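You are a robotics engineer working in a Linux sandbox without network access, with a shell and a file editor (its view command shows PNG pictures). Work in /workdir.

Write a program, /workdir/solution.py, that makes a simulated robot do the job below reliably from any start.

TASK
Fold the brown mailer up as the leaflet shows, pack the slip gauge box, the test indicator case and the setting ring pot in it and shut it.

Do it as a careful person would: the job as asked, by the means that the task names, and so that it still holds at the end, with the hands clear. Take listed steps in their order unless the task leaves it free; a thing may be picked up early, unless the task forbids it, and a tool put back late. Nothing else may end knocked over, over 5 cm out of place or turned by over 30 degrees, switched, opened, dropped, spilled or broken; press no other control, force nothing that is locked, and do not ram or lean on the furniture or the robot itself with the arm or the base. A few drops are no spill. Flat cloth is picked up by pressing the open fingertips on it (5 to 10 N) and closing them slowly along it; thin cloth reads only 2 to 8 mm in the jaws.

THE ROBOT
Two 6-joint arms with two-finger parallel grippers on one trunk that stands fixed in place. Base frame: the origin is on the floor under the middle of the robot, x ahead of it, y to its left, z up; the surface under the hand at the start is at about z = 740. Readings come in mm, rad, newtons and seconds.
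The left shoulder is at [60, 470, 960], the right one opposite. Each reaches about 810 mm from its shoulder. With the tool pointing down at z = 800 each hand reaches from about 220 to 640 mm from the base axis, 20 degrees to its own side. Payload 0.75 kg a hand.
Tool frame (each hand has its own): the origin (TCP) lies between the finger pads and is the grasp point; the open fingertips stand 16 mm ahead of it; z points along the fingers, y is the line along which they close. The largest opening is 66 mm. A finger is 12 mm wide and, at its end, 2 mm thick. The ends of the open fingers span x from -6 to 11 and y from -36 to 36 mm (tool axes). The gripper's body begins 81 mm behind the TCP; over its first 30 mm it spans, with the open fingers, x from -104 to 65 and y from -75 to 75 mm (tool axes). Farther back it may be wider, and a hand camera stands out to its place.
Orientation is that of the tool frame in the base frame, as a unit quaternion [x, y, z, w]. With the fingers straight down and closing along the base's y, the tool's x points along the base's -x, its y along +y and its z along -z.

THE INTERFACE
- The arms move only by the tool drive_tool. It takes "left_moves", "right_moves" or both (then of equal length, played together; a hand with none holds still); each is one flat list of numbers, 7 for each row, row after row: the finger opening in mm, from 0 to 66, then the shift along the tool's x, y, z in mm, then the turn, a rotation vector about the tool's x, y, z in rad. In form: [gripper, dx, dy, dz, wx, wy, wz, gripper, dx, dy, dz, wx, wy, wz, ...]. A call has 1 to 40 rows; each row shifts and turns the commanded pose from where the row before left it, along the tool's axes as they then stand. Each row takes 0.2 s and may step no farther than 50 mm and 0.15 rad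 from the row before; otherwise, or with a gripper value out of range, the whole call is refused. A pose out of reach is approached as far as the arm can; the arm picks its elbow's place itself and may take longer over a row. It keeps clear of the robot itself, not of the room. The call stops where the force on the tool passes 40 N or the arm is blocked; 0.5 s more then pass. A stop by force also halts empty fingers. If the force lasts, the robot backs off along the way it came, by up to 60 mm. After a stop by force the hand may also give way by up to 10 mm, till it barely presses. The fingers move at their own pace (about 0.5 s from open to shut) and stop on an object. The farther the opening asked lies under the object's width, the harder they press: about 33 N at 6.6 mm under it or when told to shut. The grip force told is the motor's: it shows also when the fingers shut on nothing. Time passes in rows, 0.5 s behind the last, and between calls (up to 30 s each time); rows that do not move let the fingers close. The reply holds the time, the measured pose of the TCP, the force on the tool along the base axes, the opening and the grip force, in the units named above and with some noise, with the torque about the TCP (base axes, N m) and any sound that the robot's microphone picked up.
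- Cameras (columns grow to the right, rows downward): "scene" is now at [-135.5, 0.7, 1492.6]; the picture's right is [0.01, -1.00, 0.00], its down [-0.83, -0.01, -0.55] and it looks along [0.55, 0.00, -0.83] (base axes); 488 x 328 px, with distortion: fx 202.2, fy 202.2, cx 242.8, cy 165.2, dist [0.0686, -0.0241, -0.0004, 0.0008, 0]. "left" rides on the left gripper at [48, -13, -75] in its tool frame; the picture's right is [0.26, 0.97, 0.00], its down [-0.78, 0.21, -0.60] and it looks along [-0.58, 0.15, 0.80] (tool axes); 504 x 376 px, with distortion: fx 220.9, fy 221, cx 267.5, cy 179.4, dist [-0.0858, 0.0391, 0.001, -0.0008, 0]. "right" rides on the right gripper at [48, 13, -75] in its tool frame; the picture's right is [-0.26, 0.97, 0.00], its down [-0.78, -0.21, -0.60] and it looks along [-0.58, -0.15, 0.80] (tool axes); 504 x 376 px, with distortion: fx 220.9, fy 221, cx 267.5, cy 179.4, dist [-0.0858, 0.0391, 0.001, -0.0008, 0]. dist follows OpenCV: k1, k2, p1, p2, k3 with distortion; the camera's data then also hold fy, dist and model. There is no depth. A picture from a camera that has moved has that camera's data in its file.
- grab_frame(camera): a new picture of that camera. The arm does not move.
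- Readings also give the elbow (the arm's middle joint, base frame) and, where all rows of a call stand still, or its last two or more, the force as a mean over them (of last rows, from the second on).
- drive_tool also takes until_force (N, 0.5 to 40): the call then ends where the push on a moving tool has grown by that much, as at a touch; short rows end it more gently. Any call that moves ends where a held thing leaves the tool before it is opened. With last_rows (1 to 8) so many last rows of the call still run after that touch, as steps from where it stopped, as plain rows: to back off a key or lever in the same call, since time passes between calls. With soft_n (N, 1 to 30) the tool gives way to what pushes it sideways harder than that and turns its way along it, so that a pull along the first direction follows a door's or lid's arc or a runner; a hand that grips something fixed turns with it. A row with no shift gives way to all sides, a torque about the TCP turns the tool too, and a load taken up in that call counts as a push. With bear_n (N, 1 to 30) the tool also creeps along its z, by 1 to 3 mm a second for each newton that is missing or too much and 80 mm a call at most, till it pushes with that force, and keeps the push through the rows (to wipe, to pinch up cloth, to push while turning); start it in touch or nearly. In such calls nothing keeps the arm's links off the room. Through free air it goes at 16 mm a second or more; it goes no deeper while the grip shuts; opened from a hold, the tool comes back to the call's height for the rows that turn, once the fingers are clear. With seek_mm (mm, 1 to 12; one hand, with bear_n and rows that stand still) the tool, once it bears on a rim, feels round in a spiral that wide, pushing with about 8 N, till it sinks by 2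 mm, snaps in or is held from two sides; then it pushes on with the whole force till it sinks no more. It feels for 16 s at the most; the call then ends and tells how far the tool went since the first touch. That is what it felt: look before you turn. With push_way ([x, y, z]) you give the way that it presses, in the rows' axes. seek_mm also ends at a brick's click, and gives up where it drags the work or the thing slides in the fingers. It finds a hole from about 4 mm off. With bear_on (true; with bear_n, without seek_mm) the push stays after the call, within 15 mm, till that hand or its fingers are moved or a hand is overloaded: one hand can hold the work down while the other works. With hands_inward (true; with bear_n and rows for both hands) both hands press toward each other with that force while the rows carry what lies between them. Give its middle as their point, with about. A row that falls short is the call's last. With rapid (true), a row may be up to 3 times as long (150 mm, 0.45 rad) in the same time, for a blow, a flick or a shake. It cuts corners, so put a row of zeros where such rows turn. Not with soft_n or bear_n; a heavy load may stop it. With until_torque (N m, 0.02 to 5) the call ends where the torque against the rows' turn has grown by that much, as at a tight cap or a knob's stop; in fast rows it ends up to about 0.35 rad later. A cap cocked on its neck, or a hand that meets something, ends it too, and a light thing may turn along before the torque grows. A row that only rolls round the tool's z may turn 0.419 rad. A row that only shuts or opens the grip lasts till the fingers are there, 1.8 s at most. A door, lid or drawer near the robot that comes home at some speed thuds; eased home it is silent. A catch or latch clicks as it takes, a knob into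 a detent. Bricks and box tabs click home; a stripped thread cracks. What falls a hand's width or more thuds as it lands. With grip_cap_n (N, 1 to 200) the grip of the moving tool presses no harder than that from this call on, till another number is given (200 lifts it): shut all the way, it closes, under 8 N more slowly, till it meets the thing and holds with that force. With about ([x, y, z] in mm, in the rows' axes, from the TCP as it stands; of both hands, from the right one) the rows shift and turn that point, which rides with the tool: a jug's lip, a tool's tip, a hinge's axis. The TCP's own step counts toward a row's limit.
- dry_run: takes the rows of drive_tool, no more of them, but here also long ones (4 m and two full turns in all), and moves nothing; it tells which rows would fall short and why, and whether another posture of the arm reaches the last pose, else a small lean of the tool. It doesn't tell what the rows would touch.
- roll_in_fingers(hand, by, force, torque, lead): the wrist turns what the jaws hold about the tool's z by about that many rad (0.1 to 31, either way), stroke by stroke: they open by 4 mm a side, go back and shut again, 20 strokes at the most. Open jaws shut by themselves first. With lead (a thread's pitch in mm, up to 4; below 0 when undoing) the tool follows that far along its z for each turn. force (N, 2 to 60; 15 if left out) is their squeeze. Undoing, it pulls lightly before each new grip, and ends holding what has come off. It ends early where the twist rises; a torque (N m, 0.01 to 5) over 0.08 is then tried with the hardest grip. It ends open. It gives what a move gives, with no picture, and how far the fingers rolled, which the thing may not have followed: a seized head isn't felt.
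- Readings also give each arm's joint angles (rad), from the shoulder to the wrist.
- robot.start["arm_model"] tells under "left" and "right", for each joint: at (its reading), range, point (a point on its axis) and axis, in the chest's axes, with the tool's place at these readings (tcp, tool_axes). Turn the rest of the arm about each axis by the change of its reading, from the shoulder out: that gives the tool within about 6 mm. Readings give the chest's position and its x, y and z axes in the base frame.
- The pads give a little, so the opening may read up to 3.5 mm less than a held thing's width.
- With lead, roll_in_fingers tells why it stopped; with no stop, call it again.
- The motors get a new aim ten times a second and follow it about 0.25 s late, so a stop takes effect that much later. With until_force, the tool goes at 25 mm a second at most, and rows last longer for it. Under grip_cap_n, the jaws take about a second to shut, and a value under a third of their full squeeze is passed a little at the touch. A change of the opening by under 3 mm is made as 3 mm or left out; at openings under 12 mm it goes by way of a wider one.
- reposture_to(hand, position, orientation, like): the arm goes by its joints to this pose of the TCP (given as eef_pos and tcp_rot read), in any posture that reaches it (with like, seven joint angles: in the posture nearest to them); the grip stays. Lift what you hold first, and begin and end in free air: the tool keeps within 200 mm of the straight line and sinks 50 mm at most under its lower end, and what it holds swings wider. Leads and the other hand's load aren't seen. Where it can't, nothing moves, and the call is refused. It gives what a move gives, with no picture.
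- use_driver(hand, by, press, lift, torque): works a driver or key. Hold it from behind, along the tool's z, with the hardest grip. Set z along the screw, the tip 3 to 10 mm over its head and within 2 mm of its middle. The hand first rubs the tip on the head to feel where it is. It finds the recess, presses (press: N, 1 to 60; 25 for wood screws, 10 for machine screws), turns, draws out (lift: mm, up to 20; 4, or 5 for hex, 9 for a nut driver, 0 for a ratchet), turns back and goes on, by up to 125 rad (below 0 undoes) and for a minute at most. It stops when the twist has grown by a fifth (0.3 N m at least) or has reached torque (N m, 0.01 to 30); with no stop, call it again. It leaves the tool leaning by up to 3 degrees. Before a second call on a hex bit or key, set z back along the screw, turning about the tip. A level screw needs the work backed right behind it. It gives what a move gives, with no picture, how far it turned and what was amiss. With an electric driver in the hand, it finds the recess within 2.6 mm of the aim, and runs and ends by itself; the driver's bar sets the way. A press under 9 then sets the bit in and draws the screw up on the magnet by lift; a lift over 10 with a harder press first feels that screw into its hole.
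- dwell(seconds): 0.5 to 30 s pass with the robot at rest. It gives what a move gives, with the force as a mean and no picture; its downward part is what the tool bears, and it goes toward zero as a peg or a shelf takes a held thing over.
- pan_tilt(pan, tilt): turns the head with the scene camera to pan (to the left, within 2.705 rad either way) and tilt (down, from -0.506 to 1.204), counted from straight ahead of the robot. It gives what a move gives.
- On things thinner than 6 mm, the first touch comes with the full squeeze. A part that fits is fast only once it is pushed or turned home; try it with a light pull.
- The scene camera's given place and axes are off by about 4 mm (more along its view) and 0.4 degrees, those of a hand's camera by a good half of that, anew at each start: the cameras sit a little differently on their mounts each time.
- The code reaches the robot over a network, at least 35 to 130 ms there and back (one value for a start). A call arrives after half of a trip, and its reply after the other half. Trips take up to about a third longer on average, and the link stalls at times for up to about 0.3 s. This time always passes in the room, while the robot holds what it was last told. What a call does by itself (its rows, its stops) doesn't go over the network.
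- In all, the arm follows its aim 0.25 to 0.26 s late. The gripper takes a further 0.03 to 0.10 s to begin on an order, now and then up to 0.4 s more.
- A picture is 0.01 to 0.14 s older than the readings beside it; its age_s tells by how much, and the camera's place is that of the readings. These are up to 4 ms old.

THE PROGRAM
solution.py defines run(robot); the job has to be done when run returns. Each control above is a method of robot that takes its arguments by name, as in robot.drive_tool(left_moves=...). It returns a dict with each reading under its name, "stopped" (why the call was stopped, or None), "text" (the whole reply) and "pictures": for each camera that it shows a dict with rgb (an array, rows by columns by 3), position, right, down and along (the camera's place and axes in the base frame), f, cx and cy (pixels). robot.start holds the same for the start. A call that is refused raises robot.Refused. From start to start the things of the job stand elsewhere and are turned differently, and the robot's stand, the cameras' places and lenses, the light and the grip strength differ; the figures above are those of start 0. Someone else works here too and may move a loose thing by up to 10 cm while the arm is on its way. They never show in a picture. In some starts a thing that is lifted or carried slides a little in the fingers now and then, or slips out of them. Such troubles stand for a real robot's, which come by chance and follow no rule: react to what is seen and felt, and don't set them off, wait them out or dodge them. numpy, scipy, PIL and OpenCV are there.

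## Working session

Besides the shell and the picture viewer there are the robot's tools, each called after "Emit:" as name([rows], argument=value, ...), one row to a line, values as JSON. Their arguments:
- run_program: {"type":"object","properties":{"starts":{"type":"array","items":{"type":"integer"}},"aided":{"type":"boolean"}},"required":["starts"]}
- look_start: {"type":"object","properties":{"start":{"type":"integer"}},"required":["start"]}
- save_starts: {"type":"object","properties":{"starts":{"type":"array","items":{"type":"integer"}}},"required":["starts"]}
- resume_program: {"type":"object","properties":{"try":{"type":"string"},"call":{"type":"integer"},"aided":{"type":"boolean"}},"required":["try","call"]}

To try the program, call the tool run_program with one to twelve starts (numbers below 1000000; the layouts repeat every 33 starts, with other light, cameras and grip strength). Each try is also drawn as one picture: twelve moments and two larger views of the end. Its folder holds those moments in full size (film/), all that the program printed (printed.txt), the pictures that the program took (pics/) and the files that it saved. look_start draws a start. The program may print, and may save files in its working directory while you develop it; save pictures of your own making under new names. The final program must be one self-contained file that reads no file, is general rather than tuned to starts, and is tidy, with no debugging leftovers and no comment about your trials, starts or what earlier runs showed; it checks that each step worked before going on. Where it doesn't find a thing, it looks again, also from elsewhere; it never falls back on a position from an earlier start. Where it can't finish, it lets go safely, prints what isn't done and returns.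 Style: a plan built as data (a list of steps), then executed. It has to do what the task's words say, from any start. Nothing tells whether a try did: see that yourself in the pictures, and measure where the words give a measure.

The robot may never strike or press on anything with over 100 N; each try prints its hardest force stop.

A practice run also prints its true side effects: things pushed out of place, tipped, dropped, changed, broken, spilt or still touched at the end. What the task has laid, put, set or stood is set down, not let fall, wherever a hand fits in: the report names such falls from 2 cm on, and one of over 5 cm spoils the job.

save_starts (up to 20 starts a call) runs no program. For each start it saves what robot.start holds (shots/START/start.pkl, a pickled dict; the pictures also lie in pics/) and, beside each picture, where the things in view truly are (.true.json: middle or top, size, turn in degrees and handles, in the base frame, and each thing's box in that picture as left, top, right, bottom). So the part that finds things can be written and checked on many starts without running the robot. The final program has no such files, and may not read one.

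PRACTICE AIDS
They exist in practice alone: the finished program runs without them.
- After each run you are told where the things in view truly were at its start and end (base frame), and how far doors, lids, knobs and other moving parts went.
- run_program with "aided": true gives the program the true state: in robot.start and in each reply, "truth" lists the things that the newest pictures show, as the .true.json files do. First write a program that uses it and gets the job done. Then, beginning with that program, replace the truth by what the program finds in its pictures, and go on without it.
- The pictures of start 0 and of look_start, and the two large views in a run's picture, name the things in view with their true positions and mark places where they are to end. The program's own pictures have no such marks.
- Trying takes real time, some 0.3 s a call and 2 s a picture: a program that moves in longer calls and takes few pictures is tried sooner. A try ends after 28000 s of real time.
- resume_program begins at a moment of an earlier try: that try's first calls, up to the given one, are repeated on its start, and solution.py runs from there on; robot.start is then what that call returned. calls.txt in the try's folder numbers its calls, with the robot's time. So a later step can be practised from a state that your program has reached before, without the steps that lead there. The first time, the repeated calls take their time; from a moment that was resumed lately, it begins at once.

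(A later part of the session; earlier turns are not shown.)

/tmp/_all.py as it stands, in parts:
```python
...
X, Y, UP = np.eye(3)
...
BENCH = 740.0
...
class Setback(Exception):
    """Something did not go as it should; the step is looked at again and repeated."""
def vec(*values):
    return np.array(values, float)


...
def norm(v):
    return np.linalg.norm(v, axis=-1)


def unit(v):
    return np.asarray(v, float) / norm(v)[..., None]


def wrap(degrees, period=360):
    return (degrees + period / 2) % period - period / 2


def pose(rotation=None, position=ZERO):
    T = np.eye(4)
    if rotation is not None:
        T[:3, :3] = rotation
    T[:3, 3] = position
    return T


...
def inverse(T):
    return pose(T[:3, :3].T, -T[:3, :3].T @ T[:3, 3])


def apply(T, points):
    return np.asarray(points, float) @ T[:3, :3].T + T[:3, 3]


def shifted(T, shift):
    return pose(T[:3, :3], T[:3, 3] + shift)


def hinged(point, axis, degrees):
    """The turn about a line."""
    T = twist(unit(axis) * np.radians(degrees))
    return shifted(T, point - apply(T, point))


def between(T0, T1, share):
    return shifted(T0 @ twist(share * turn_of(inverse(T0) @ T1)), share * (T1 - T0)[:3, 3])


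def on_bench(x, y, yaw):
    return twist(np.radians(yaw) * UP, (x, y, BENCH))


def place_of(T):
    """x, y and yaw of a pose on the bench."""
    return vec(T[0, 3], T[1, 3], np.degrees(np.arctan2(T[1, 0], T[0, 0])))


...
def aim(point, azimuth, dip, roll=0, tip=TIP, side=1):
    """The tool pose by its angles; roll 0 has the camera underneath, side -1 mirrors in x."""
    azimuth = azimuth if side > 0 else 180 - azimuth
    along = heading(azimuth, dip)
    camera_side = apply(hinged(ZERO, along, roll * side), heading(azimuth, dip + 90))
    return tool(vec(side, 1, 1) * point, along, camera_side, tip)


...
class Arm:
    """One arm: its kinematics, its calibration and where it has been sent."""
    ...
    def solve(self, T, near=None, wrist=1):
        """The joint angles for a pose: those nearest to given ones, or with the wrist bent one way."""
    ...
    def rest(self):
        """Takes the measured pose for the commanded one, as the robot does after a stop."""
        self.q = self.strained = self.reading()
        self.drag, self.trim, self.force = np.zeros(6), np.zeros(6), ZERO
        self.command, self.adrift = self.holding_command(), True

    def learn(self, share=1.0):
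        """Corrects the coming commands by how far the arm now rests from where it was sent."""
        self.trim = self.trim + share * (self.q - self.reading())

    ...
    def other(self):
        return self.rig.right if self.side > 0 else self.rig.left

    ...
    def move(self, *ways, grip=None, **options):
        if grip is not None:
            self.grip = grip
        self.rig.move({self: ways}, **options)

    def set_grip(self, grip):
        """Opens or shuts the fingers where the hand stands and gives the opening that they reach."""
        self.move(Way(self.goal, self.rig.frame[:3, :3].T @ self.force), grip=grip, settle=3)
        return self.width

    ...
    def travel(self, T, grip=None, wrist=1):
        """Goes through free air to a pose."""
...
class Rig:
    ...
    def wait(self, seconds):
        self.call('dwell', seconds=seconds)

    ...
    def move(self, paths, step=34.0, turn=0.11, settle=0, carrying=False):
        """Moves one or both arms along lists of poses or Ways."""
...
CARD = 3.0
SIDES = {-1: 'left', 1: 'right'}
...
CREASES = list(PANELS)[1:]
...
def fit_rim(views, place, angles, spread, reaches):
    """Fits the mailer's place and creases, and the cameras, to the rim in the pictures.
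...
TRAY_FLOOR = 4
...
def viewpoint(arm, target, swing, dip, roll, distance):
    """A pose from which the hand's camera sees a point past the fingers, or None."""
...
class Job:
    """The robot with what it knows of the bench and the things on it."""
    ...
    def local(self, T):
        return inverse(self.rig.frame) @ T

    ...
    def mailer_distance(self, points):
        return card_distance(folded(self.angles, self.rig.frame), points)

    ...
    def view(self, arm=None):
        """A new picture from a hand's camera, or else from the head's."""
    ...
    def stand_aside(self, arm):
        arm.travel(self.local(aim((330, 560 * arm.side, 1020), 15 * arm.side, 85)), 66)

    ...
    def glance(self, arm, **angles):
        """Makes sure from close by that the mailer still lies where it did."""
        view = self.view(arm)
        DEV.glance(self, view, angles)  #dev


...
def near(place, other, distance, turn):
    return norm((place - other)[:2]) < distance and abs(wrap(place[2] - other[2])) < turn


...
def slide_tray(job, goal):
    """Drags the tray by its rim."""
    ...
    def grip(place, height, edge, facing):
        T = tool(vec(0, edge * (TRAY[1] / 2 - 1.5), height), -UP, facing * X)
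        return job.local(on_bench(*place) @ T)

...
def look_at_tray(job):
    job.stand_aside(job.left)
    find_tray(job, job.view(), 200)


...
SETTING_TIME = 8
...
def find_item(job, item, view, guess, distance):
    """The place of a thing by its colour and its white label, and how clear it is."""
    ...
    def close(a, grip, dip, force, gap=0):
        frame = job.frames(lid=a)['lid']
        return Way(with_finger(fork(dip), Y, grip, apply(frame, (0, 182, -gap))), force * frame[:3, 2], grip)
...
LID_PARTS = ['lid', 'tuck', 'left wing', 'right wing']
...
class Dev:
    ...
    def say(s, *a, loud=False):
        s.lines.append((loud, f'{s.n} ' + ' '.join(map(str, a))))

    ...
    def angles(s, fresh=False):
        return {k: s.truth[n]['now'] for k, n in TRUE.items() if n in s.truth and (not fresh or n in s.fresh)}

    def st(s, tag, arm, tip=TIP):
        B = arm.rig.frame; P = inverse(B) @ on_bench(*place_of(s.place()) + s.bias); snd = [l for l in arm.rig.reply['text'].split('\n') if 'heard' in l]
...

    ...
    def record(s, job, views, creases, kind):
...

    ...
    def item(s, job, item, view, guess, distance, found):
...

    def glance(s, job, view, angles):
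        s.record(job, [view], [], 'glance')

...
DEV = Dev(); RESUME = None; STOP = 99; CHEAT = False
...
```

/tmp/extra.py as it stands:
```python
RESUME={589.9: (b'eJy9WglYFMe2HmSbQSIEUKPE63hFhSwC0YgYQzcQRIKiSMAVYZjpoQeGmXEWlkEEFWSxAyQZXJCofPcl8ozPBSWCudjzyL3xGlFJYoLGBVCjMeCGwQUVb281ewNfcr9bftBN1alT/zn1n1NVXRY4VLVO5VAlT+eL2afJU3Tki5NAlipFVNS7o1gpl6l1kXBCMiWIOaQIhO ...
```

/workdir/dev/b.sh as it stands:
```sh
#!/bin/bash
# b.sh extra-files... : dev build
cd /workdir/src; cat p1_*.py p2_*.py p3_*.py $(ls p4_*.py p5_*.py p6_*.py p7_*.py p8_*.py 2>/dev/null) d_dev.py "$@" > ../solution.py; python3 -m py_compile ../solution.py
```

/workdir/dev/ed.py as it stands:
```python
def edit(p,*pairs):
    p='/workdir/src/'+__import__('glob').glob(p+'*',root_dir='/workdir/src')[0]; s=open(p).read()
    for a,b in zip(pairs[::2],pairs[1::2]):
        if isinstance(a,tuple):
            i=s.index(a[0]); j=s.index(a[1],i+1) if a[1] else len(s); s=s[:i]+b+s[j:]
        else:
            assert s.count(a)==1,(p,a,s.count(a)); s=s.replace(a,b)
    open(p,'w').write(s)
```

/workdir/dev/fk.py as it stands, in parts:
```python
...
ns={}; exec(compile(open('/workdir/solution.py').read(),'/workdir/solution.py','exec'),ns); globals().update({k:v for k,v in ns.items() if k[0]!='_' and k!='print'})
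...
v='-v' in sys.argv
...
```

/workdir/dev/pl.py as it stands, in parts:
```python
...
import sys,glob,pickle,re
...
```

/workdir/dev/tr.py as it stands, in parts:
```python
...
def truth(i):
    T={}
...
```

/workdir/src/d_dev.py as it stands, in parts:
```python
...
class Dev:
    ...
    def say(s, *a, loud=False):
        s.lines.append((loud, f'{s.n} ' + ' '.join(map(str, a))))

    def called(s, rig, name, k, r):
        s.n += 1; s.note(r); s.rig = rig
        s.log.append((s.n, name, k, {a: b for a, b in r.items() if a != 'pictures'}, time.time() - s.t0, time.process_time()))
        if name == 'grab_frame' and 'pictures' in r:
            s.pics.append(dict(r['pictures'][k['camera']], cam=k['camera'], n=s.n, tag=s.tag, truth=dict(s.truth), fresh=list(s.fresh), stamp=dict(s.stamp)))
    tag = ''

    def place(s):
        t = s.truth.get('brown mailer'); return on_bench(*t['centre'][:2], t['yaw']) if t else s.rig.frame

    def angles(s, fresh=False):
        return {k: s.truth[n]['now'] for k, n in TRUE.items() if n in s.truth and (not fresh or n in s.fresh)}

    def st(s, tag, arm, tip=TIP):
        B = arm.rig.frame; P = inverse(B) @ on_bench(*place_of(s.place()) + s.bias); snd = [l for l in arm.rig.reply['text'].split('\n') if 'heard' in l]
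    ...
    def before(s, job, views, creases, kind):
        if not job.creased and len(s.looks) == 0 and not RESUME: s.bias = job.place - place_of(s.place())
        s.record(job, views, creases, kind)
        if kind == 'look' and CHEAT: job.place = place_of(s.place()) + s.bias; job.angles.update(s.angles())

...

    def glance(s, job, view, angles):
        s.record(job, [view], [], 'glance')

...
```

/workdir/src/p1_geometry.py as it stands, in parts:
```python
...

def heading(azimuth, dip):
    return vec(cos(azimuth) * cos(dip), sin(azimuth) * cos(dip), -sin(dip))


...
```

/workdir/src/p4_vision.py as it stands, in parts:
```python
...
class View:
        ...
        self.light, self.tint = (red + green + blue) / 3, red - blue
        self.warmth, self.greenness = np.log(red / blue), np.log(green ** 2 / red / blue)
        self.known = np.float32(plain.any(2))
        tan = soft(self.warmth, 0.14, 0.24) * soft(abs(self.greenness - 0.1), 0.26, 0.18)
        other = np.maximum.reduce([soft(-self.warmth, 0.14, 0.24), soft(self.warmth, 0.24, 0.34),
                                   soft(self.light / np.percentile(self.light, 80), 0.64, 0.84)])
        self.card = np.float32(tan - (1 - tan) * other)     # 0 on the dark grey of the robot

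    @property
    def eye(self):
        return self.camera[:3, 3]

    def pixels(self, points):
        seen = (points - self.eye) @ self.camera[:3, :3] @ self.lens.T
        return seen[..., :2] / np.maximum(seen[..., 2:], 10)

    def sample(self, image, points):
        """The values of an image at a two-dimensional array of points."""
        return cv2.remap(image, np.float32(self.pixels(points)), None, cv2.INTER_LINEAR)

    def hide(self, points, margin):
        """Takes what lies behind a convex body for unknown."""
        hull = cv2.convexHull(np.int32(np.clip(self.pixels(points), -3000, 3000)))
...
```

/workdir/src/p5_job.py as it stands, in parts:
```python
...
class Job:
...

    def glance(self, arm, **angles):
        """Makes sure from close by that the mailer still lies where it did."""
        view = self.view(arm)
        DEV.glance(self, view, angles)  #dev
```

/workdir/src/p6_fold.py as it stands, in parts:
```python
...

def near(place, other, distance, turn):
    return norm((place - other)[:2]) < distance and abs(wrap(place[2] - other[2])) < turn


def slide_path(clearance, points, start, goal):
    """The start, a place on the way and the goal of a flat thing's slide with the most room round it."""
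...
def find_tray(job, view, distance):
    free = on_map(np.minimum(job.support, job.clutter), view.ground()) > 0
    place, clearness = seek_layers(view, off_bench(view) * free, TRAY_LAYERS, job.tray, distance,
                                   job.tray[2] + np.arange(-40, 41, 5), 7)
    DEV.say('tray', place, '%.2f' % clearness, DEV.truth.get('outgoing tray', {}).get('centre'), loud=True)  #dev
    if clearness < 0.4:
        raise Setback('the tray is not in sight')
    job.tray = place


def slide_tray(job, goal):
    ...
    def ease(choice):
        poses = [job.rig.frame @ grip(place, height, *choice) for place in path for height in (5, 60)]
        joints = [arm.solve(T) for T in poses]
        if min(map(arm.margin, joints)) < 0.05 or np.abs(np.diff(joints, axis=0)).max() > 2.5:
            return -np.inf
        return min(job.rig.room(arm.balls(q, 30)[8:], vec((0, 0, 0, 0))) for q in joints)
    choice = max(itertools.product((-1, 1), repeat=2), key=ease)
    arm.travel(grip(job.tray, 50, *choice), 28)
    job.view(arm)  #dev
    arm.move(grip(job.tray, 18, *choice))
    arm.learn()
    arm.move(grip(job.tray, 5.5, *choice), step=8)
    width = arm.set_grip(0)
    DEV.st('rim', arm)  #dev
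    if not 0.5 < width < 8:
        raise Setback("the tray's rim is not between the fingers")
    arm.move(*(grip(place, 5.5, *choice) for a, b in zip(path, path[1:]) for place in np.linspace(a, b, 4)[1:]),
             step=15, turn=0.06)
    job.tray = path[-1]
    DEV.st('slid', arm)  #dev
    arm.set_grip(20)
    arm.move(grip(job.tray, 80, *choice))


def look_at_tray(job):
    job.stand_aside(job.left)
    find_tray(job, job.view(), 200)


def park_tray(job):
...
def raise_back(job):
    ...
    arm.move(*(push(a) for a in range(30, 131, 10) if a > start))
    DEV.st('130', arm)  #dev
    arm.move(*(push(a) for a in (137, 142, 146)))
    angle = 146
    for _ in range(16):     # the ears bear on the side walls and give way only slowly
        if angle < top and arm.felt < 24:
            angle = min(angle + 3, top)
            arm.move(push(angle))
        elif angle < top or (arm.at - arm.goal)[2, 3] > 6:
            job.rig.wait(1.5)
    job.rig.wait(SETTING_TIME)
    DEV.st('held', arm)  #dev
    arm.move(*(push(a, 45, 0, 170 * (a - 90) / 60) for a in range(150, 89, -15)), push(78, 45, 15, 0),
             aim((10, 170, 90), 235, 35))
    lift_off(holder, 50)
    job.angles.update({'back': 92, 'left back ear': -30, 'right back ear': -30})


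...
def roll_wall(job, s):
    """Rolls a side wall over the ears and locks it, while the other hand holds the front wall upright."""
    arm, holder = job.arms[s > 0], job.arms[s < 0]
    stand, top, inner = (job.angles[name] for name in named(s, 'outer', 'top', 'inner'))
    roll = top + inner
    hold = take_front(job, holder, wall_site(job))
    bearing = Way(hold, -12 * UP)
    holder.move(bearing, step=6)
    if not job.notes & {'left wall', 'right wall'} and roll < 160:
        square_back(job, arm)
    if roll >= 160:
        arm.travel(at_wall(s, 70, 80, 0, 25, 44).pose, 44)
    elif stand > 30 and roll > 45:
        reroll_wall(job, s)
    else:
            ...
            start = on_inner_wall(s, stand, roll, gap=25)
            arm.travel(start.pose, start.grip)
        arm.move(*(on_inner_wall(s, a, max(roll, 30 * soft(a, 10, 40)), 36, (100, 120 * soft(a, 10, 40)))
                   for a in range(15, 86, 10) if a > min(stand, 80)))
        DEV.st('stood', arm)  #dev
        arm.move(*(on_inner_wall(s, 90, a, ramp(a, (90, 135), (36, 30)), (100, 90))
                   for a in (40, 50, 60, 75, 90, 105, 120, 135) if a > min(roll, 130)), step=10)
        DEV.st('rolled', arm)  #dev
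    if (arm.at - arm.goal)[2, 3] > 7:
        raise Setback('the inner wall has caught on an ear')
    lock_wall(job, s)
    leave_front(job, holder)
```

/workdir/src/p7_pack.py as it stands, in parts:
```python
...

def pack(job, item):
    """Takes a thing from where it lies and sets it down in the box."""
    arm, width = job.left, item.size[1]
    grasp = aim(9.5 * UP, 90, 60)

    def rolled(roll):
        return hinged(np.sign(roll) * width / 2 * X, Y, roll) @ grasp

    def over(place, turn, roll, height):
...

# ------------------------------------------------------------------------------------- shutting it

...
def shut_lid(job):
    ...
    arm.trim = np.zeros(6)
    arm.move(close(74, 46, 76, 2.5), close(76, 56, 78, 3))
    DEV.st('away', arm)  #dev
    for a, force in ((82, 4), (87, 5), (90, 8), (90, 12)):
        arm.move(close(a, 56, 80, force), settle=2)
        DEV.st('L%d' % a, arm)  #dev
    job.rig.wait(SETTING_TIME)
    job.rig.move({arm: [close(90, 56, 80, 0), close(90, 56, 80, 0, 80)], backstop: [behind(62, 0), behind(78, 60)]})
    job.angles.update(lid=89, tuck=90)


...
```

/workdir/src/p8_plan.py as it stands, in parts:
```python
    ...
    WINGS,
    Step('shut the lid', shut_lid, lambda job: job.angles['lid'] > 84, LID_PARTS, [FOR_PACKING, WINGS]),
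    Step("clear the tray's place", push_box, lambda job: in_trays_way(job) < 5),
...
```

```bash
cd /workdir; python3 - <<'E'
exec(open('dev/ed.py').read())
edit('p7',("def pack(job, item):","# ------------------------------------------------------------------------------------- shutting it"),'''def locate(job, item):
    """Looks for a thing with the left hand's camera: on the tray, then elsewhere on the bench."""
    tray, home, box = (vec(*place[:2], BENCH) for place in (job.tray, job.tray_home, job.place))
    for target in (tray - 30 * X, box - 45 * X, (tray + box) / 2, tray + 110 * X, home - 70 * X, home + 90 * X):
        T = viewpoint(job.left, target, 0, 85, 0, 330)
        if T is not None:
            job.left.travel(job.local(T), 66)
            job.rig.wait(0.5)
            place, clearness = find_item(job, item, job.view(job.left), target, 230)
            if clearness > 0.33:
                return place
    return None


def at_its_spot(job, item, place):
    x, y, yaw = place_of(job.local(on_bench(*place))) - (*item.spot, 90)
    return abs(x) < 8 and abs(y) < 12 and abs(wrap(yaw, 180)) < 10 if item.roll else abs(x) < 20 and abs(y) < 22


def carrying_path(job, item, place):
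    """The poses of the hand from the grasp of a thing, low over the bench, to its spot in the box."""
    arm, width, grasp = job.left, item.size[1], aim(9.5 * UP, 90, 62)
    spot = vec(item.spot[0] + (0, 3, -3)[job.attempt % 3], item.spot[1], CARD)
    down = shifted(hinged(np.sign(item.roll) * width / 2 * X, Y, item.roll) @ grasp, spot)
    inward = 3 * np.sign(item.roll) * X
    above = shifted(down, inward + (0, -14, 68))

    def path(choice):
        lying = job.local(on_bench(*place[:2], place[2] + choice[0]))
        poses = [shifted(lying @ hinged(12 * UP, Y, choice[1]) @ grasp, z * UP) for z in (TRAY_FLOOR, 72)]
        if poses[0][0, 3] < -150:
            via = between(poses[1], above, 0.7)
            poses.append(pose(via[:3, :3], (-150, -45, via[2, 3])))
        return [*poses, above, shifted(down, inward + 26 * UP), down]

    def ease(choice):
        poses = path(choice)[:-2]
        poses = [between(a, b, share) for a, b in zip(poses, poses[1:]) for share in (0, 0.25, 0.5, 0.75, 1)]
        joints = [arm.solve(job.rig.frame @ T) for T in poses]
        if min(map(arm.margin, joints)) < 0.08 or np.abs(np.diff(joints, axis=0)).max() > 0.8:
            return -np.inf
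        balls = vec(*(arm.balls(q, width + 16) for q in joints))
        fingers = (job.mailer_distance(balls[0, :8, :3] + 12 * UP) - balls[0, :8, 3]).min()
        room = min(job.rig.room(balls[:, 8:], vec((0, 0, 0, 0))).min(), 3 * fingers + 12, 12)
        return room - abs(choice[1]) / 4 - abs(joints[0][3]) - np.abs(joints[0] - joints[-1]).max()
    choice = max(itertools.product((-90, 90) if item.roll else range(0, 360, 30), (0, -15, 15)), key=ease)
    if np.isinf(ease(choice)):
        raise Setback(f'the {item.name} is out of reach')
    DEV.say('grasp', choice, '%.0f' % ease(choice))  #dev
    return path(choice)


def pick_up(job, item, place):
    """Grips a thing after a close look at it; gives the path on which it is to be carried."""
    arm, width = job.left, item.size[1]
    grasp = carrying_path(job, item, place)[0]
    arm.travel(shifted(grasp, 80 * UP - 25 * unit(grasp[:3, 2] * (1, 1, 0))), 66)
    job.rig.wait(0.5)
    place, clearness = find_item(job, item, job.view(arm), place, 36)
    path = carrying_path(job, item, place)
    if clearness < 0.4:
        raise Setback(f'the {item.name} is not where it was')
    arm.travel(shifted(path[0], 55 * UP), width + 18)
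    arm.move(shifted(path[0], 22 * UP))
    arm.learn()
    arm.move(path[0], step=10)
    if arm.held_up > 7 or abs(arm.set_grip(0) - width + 1) > 3.5:
        raise Setback(f'the {item.name} is not between the fingers')
    DEV.st('grip', arm)  #dev
    return path


def pack(job, item):
    """Takes a thing from where it lies and sets it down in the box, or else back where it was."""
    arm, width = job.left, item.size[1]
    job.stand_aside(job.right)
    place = locate(job, item)
    if place is None:
        raise Setback(f'the {item.name} is not in sight')
    if not at_its_spot(job, item, place):
        path = pick_up(job, item, place)
        try:
            arm.move(*path[1:-2], carrying=True, step=24)
            job.glance(arm)
            arm.move(path[-2], carrying=True)
            arm.learn(0.8 * (arm.held_up < 7))
            arm.move(shifted(path[-1], -UP), step=8, carrying=True)
            DEV.st('down', arm)  #dev
            if arm.width < width - 5 or arm.held_up > 9:
                raise Setback(f'the {item.name} has not come down at its spot')
        except Setback:
            if arm.width > width - 5:
                arm.move(shifted(arm.goal, (path[1] - arm.goal)[2, 3] * UP), *path[2:-3], path[1], path[0], step=15)
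            raise
        arm.set_grip(width + 5)
        inward = np.sign(item.roll) * X
        arm.move(shifted(path[-1], 4 * inward + 20 * UP), shifted(path[-1], 20 * inward + (0, -45, 110)))
        job.rig.wait(0.5)
        place, clearness = find_item(job, item, job.view(arm), apply(job.rig.frame, (*item.spot, 0)), 36)
        DEV.say('item', apply(inverse(DEV.place()), DEV.truth[item.name]['centre']), wrap(DEV.truth[item.name]['yaw'] - place_of(DEV.place())[2] - 90, 180), DEV.truth[item.name].get('tilt'), loud=True) if DEV.truth else 0  #dev
        if clearness < 0.3 or not at_its_spot(job, item, place):
            raise Setback(f'the {item.name} is not seen at its spot')
    job.notes.add(item.name)


''')
edit('p2',"""    @property
    def felt(self):""","""    @property
    def held_up(self):
        \"\"\"How far above its goal the hand has come to rest.\"\"\"
        return (self.at - self.goal)[2, 3]

    @property
    def felt(self):""")
edit('p6',"elif angle < top or (arm.at - arm.goal)[2, 3] > 6:","elif angle < top or arm.held_up > 6:","if (arm.at - arm.goal)[2, 3] > 7:","if arm.held_up > 7:",
"    job.view(arm)  #dev\n    arm.move(grip(job.tray, 18","    arm.move(grip(job.tray, 18","if clearness < 0.4:\n        raise Setback('the tray","if clearness < 0.3:\n        raise Setback('the tray",
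"""    width = arm.set_grip(0)
    DEV.st('rim', arm)  #dev
    if not 0.5 < width < 8:
""","""    if arm.held_up > 8 or not 0.5 < arm.set_grip(0) < 8:
""",
"""    look_at_tray(job)
    slide_tray(job, job.tray_away)
""","""    look_at_tray(job)
    if 'tray slid' not in job.notes:
        job.tray_home = job.tray
    slide_tray(job, job.tray_away)
""","    arm.move(*(grip(place, 5.5, *choice) for a, b","    job.notes.add('tray slid')\n    arm.move(*(grip(place, 5.5, *choice) for a, b",
"""    roll = top + inner
""","""    roll = top + inner
    job.notes.discard(f'{SIDES[s]} wall')
""")
edit('p5',("    def glance(self",None),'''    def glance(self, arm):
        """Makes sure, with the hand close by, that the mailer still lies where it did."""
        views = [self.view(), self.view(arm)]
        spread = np.r_[12, 12, 4, [4 if name in {'front', *self.creased} else 0.3 for name in CREASES]]
        fit = fit_rim(views, self.place, self.angles, spread, (14, 9, 6, 4, 3))
        DEV.glance(self, views, fit)  #dev
        if max(fit.shares) < 0.55 or not near(fit.place, self.place, 10, 6):
            raise Setback('the mailer is not where it was')
''')
edit('p6','''def near(place, other, distance, turn):
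    return norm((place - other)[:2]) < distance and abs(wrap(place[2] - other[2])) < turn


''','')
edit('p1','def heading(','''def near(place, other, distance, turn):
    return norm((place - other)[:2]) < distance and abs(wrap(place[2] - other[2])) < turn


def heading(''')
edit('d_dev',"""    def glance(s, job, view, angles):
        s.record(job, [view], [], 'glance')""","""    def glance(s, job, views, fit):
        s.record(job, views, [], 'glance'); s.say('glance', fit.place - job.place, np.round(fit.shares, 2) * 100, fit.count, 'true', place_of(s.place()) + s.bias - job.place)""",
"        if not job.creased and len(s.looks) == 0 and not RESUME: s.bias = job.place - place_of(s.place())\n","        if s.round != len(job.rounds) and not RESUME: s.bias = job.place - place_of(s.place()); s.round = len(job.rounds)\n","    tag = ''\n","    tag = ''; round = 0\n")
edit('p7',"job.angles.update(lid=89, tuck=90)","job.angles.update(lid=91, tuck=88)",
"""    job.rig.wait(SETTING_TIME)
    job.rig.move({arm: [close(90""","""    job.rig.wait(SETTING_TIME)
    if arm.held_up < 6:
        job.notes.add('lid pressed home')
    job.rig.move({arm: [close(90""")
edit('p8',"lambda job: job.angles['lid'] > 84, LID_PARTS","lambda job: 'lid pressed home' in job.notes and min(job.angles['lid'], job.angles['tuck']) > 78,\n         LID_PARTS")
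E
python3 dev/pl.py 072 11 26 31 -v -g " L90| L87" | cut -c1-120
cat > dev/fk_extra.py <<'E'
def _fi(job,item,view,guess,distance):
    if norm(guess[:2]-apply(job.rig.frame,(*item.spot,0))[:2])<1: return vec(*guess[:2],job.place[2]+90),.8
    k={'slip':-80,'test':0,'sett':80}[item.name[:4]]; return vec(*apply(on_bench(*job.tray),(k,0,0))[:2],job.tray[2]+90),.8
ns['find_item']=_fi; Job.view=(lambda v:lambda s,arm=None: v(s) if arm is None else None)(Job.view)
_p=ns['pack']
def pack_(job,item):
    DEV.truth[item.name]=dict(centre=(0,0,0),yaw=0); job.rig.robot.held=item.size[1]-1
    try: _p(job,item)
    finally: job.rig.robot.held=2.5
ns['pack']=pack_
Arm.held_up=0; _k=[0]
def _ag(*a): _k[0]+=1; return -abs(_k[0]%30-13)
ns['agreement']=_ag
E
dev/b.sh; (python3 dev/fk.py $(seq 0 16) > /tmp/a.txt 2>&1 & python3 dev/fk.py $(seq 17 32) > /tmp/b.txt 2>&1; wait); cat /tmp/a.txt /tmp/b.txt | sed 's/leaf \[[^]]*\] tray \[[^]]*\]//' | cut -c1-260
```

```text
##### 072_start11
527  L87 l -2,-40,55 e-2,5,1 F1,3,6 g56.5 box-4,-10,-4 t0 F=89 B=91 L=86 T=94 li=99 rw=89 ro=90 rt=80 ri=99
528  L90 l -2,-41,49 e-2,4,-0 F-1,-1,10 g56.5 box-5,-10,-4 t0 F=89 B=91 L=91 T=88 li=99 rw=89 ro=90 rt=80 ri=99
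529  L90 l -2,-41,49 e-2,4,-0 F-1,-0,14 g56.9 box-5,-10,-4 t0 F=89 B=91 L=91 T=88 li=99 rw=89 ro=90 rt=80 ri=99
0 t 734  [394. 360. 180.] drags 3 {'back wall up:bench': -4, 'ings in and :stand': 3}
1 t 719  [340. 360. 180.] drags 2 {'back wall up:bench': -5, 'ings in and :stand': 3}
2 t 732  [388. 360. 180.] drags 3 {'back wall up:bench': -4, 'ings in and :stand': 3}
3 t 732  [334. 324. 180.] drags 3 {'back wall up:bench': -4, 'ings in and :stand': 3}
4 t 726  [388. 360. 180.] drags 2 {'back wall up:bench': -3, 'ings in and :stand': 3}
5 t 733  [388. 360.   0.] drags 3 {'blank betwee:arms': -5, 'back wall up:bench': -3, 'ings in and :stand': 3}
6 t 734  [286. 324. 180.] drags 3 {'back wall up:bench': -3, 'back wall up:leaf': 1, 'ings in and :stand': 3}
7 t 717  [376. 360. 180.] drags 2 {'back wall up:bench': -5, 'ings in and :stand': 3}
8 t 716  [382. 360.   0.] drags 2 {'back wall up:bench': -1, 'ings in and :stand': 3}
9 t 703  [382. 360. 180.] drags 2 {'back wall up:bench': -2, 'ings in and :stand': 3}
10 t 713  [388. 360.   0.] drags 2 {'back wall up:bench': -2, 'ings in and :stand': 3}
11 t 737  [388. 318.   0.] drags 3 {'back wall up:bench': -6, 'ings in and :stand': 3}
12 t 718  [334. 360.   0.] drags 2 {'back wall up:bench': -3, 'ings in and :stand': 3}
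13 t 738  [388. 336. 180.] drags 3 {'back wall up:bench': 1, 'ings in and :stand': 3}
14 t 697  [340. 360. 180.] drags 2 {'back wall up:bench': -3, 'ings in and :stand': 3}
15 t 731  [400. 336. 180.] drags 3 {'back wall up:bench': -4, 'ings in and :stand': 3}
16 t 713  [346. 360.   0.] drags 2 {'back wall up:bench': -3, 'ings in and :stand': 3}
17 t 713  [388. 360.   0.] drags 2 {'back wall up:bench': -5, 'ings in and :stand': 3}
18 t 737  [388. 360.   0.] drags 3 {'back wall up:bench': -1, 'ings in and :stand': 3}
19 t 716  [388. 360. 180.] drags 2 {'back wall up:bench': -3, 'ings in and :stand': 3}
20 t 720  [376. 360.   0.] drags 2 {'back wall up:bench': -3, 'ings in and :stand': 3}
21 t 735  [352. 360.   0.] drags 3 {'back wall up:bench': -2, 'ings in and :stand': 3}
22 t 732  [388. 360.   0.] drags 3 {'back wall up:bench': -5, 'ings in and :stand': 3}
23 t 728  [334. 360. 180.] drags 3 {'back wall up:bench': -4, 'ings in and :stand': 3}
24 t 701  [382. 360.   0.] drags 2 {'back wall up:bench': -5, 'ings in and :stand': 3}
25 t 740  [334. 360. 180.] drags 4 {'back wall up:bench': -4, 'ings in and :stand': 3}
26 t 711  [340. 360. 180.] drags 3 {'back wall up:bench': 0, 'ings in and :stand': 3}
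27 t 716  [328. 360.   0.] drags 2 {'back wall up:bench': -4, 'ings in and :stand': 3}
28 t 719  [388. 420.  90.] drags 2 {'back wall up:bench': -3, 'ings in and :stand': 3}
29 t 697  [388. 360. 180.] drags 1 {'back wall up:bench': -2, 'ings in and :stand': 3}
30 t 732  [394. 360.   0.] drags 3 {'back wall up:bench': -2, 'ings in and :stand': 3}
31 t 731  [388. 360.   0.] drags 3 {'blank betwee:stand': -8, 'back wall up:bench': -5, 'ings in and :stand': 3}
32 t 717  [358. 366. 180.] drags 2 {'back wall up:bench': -5, 'ings in and :stand': 3}
```

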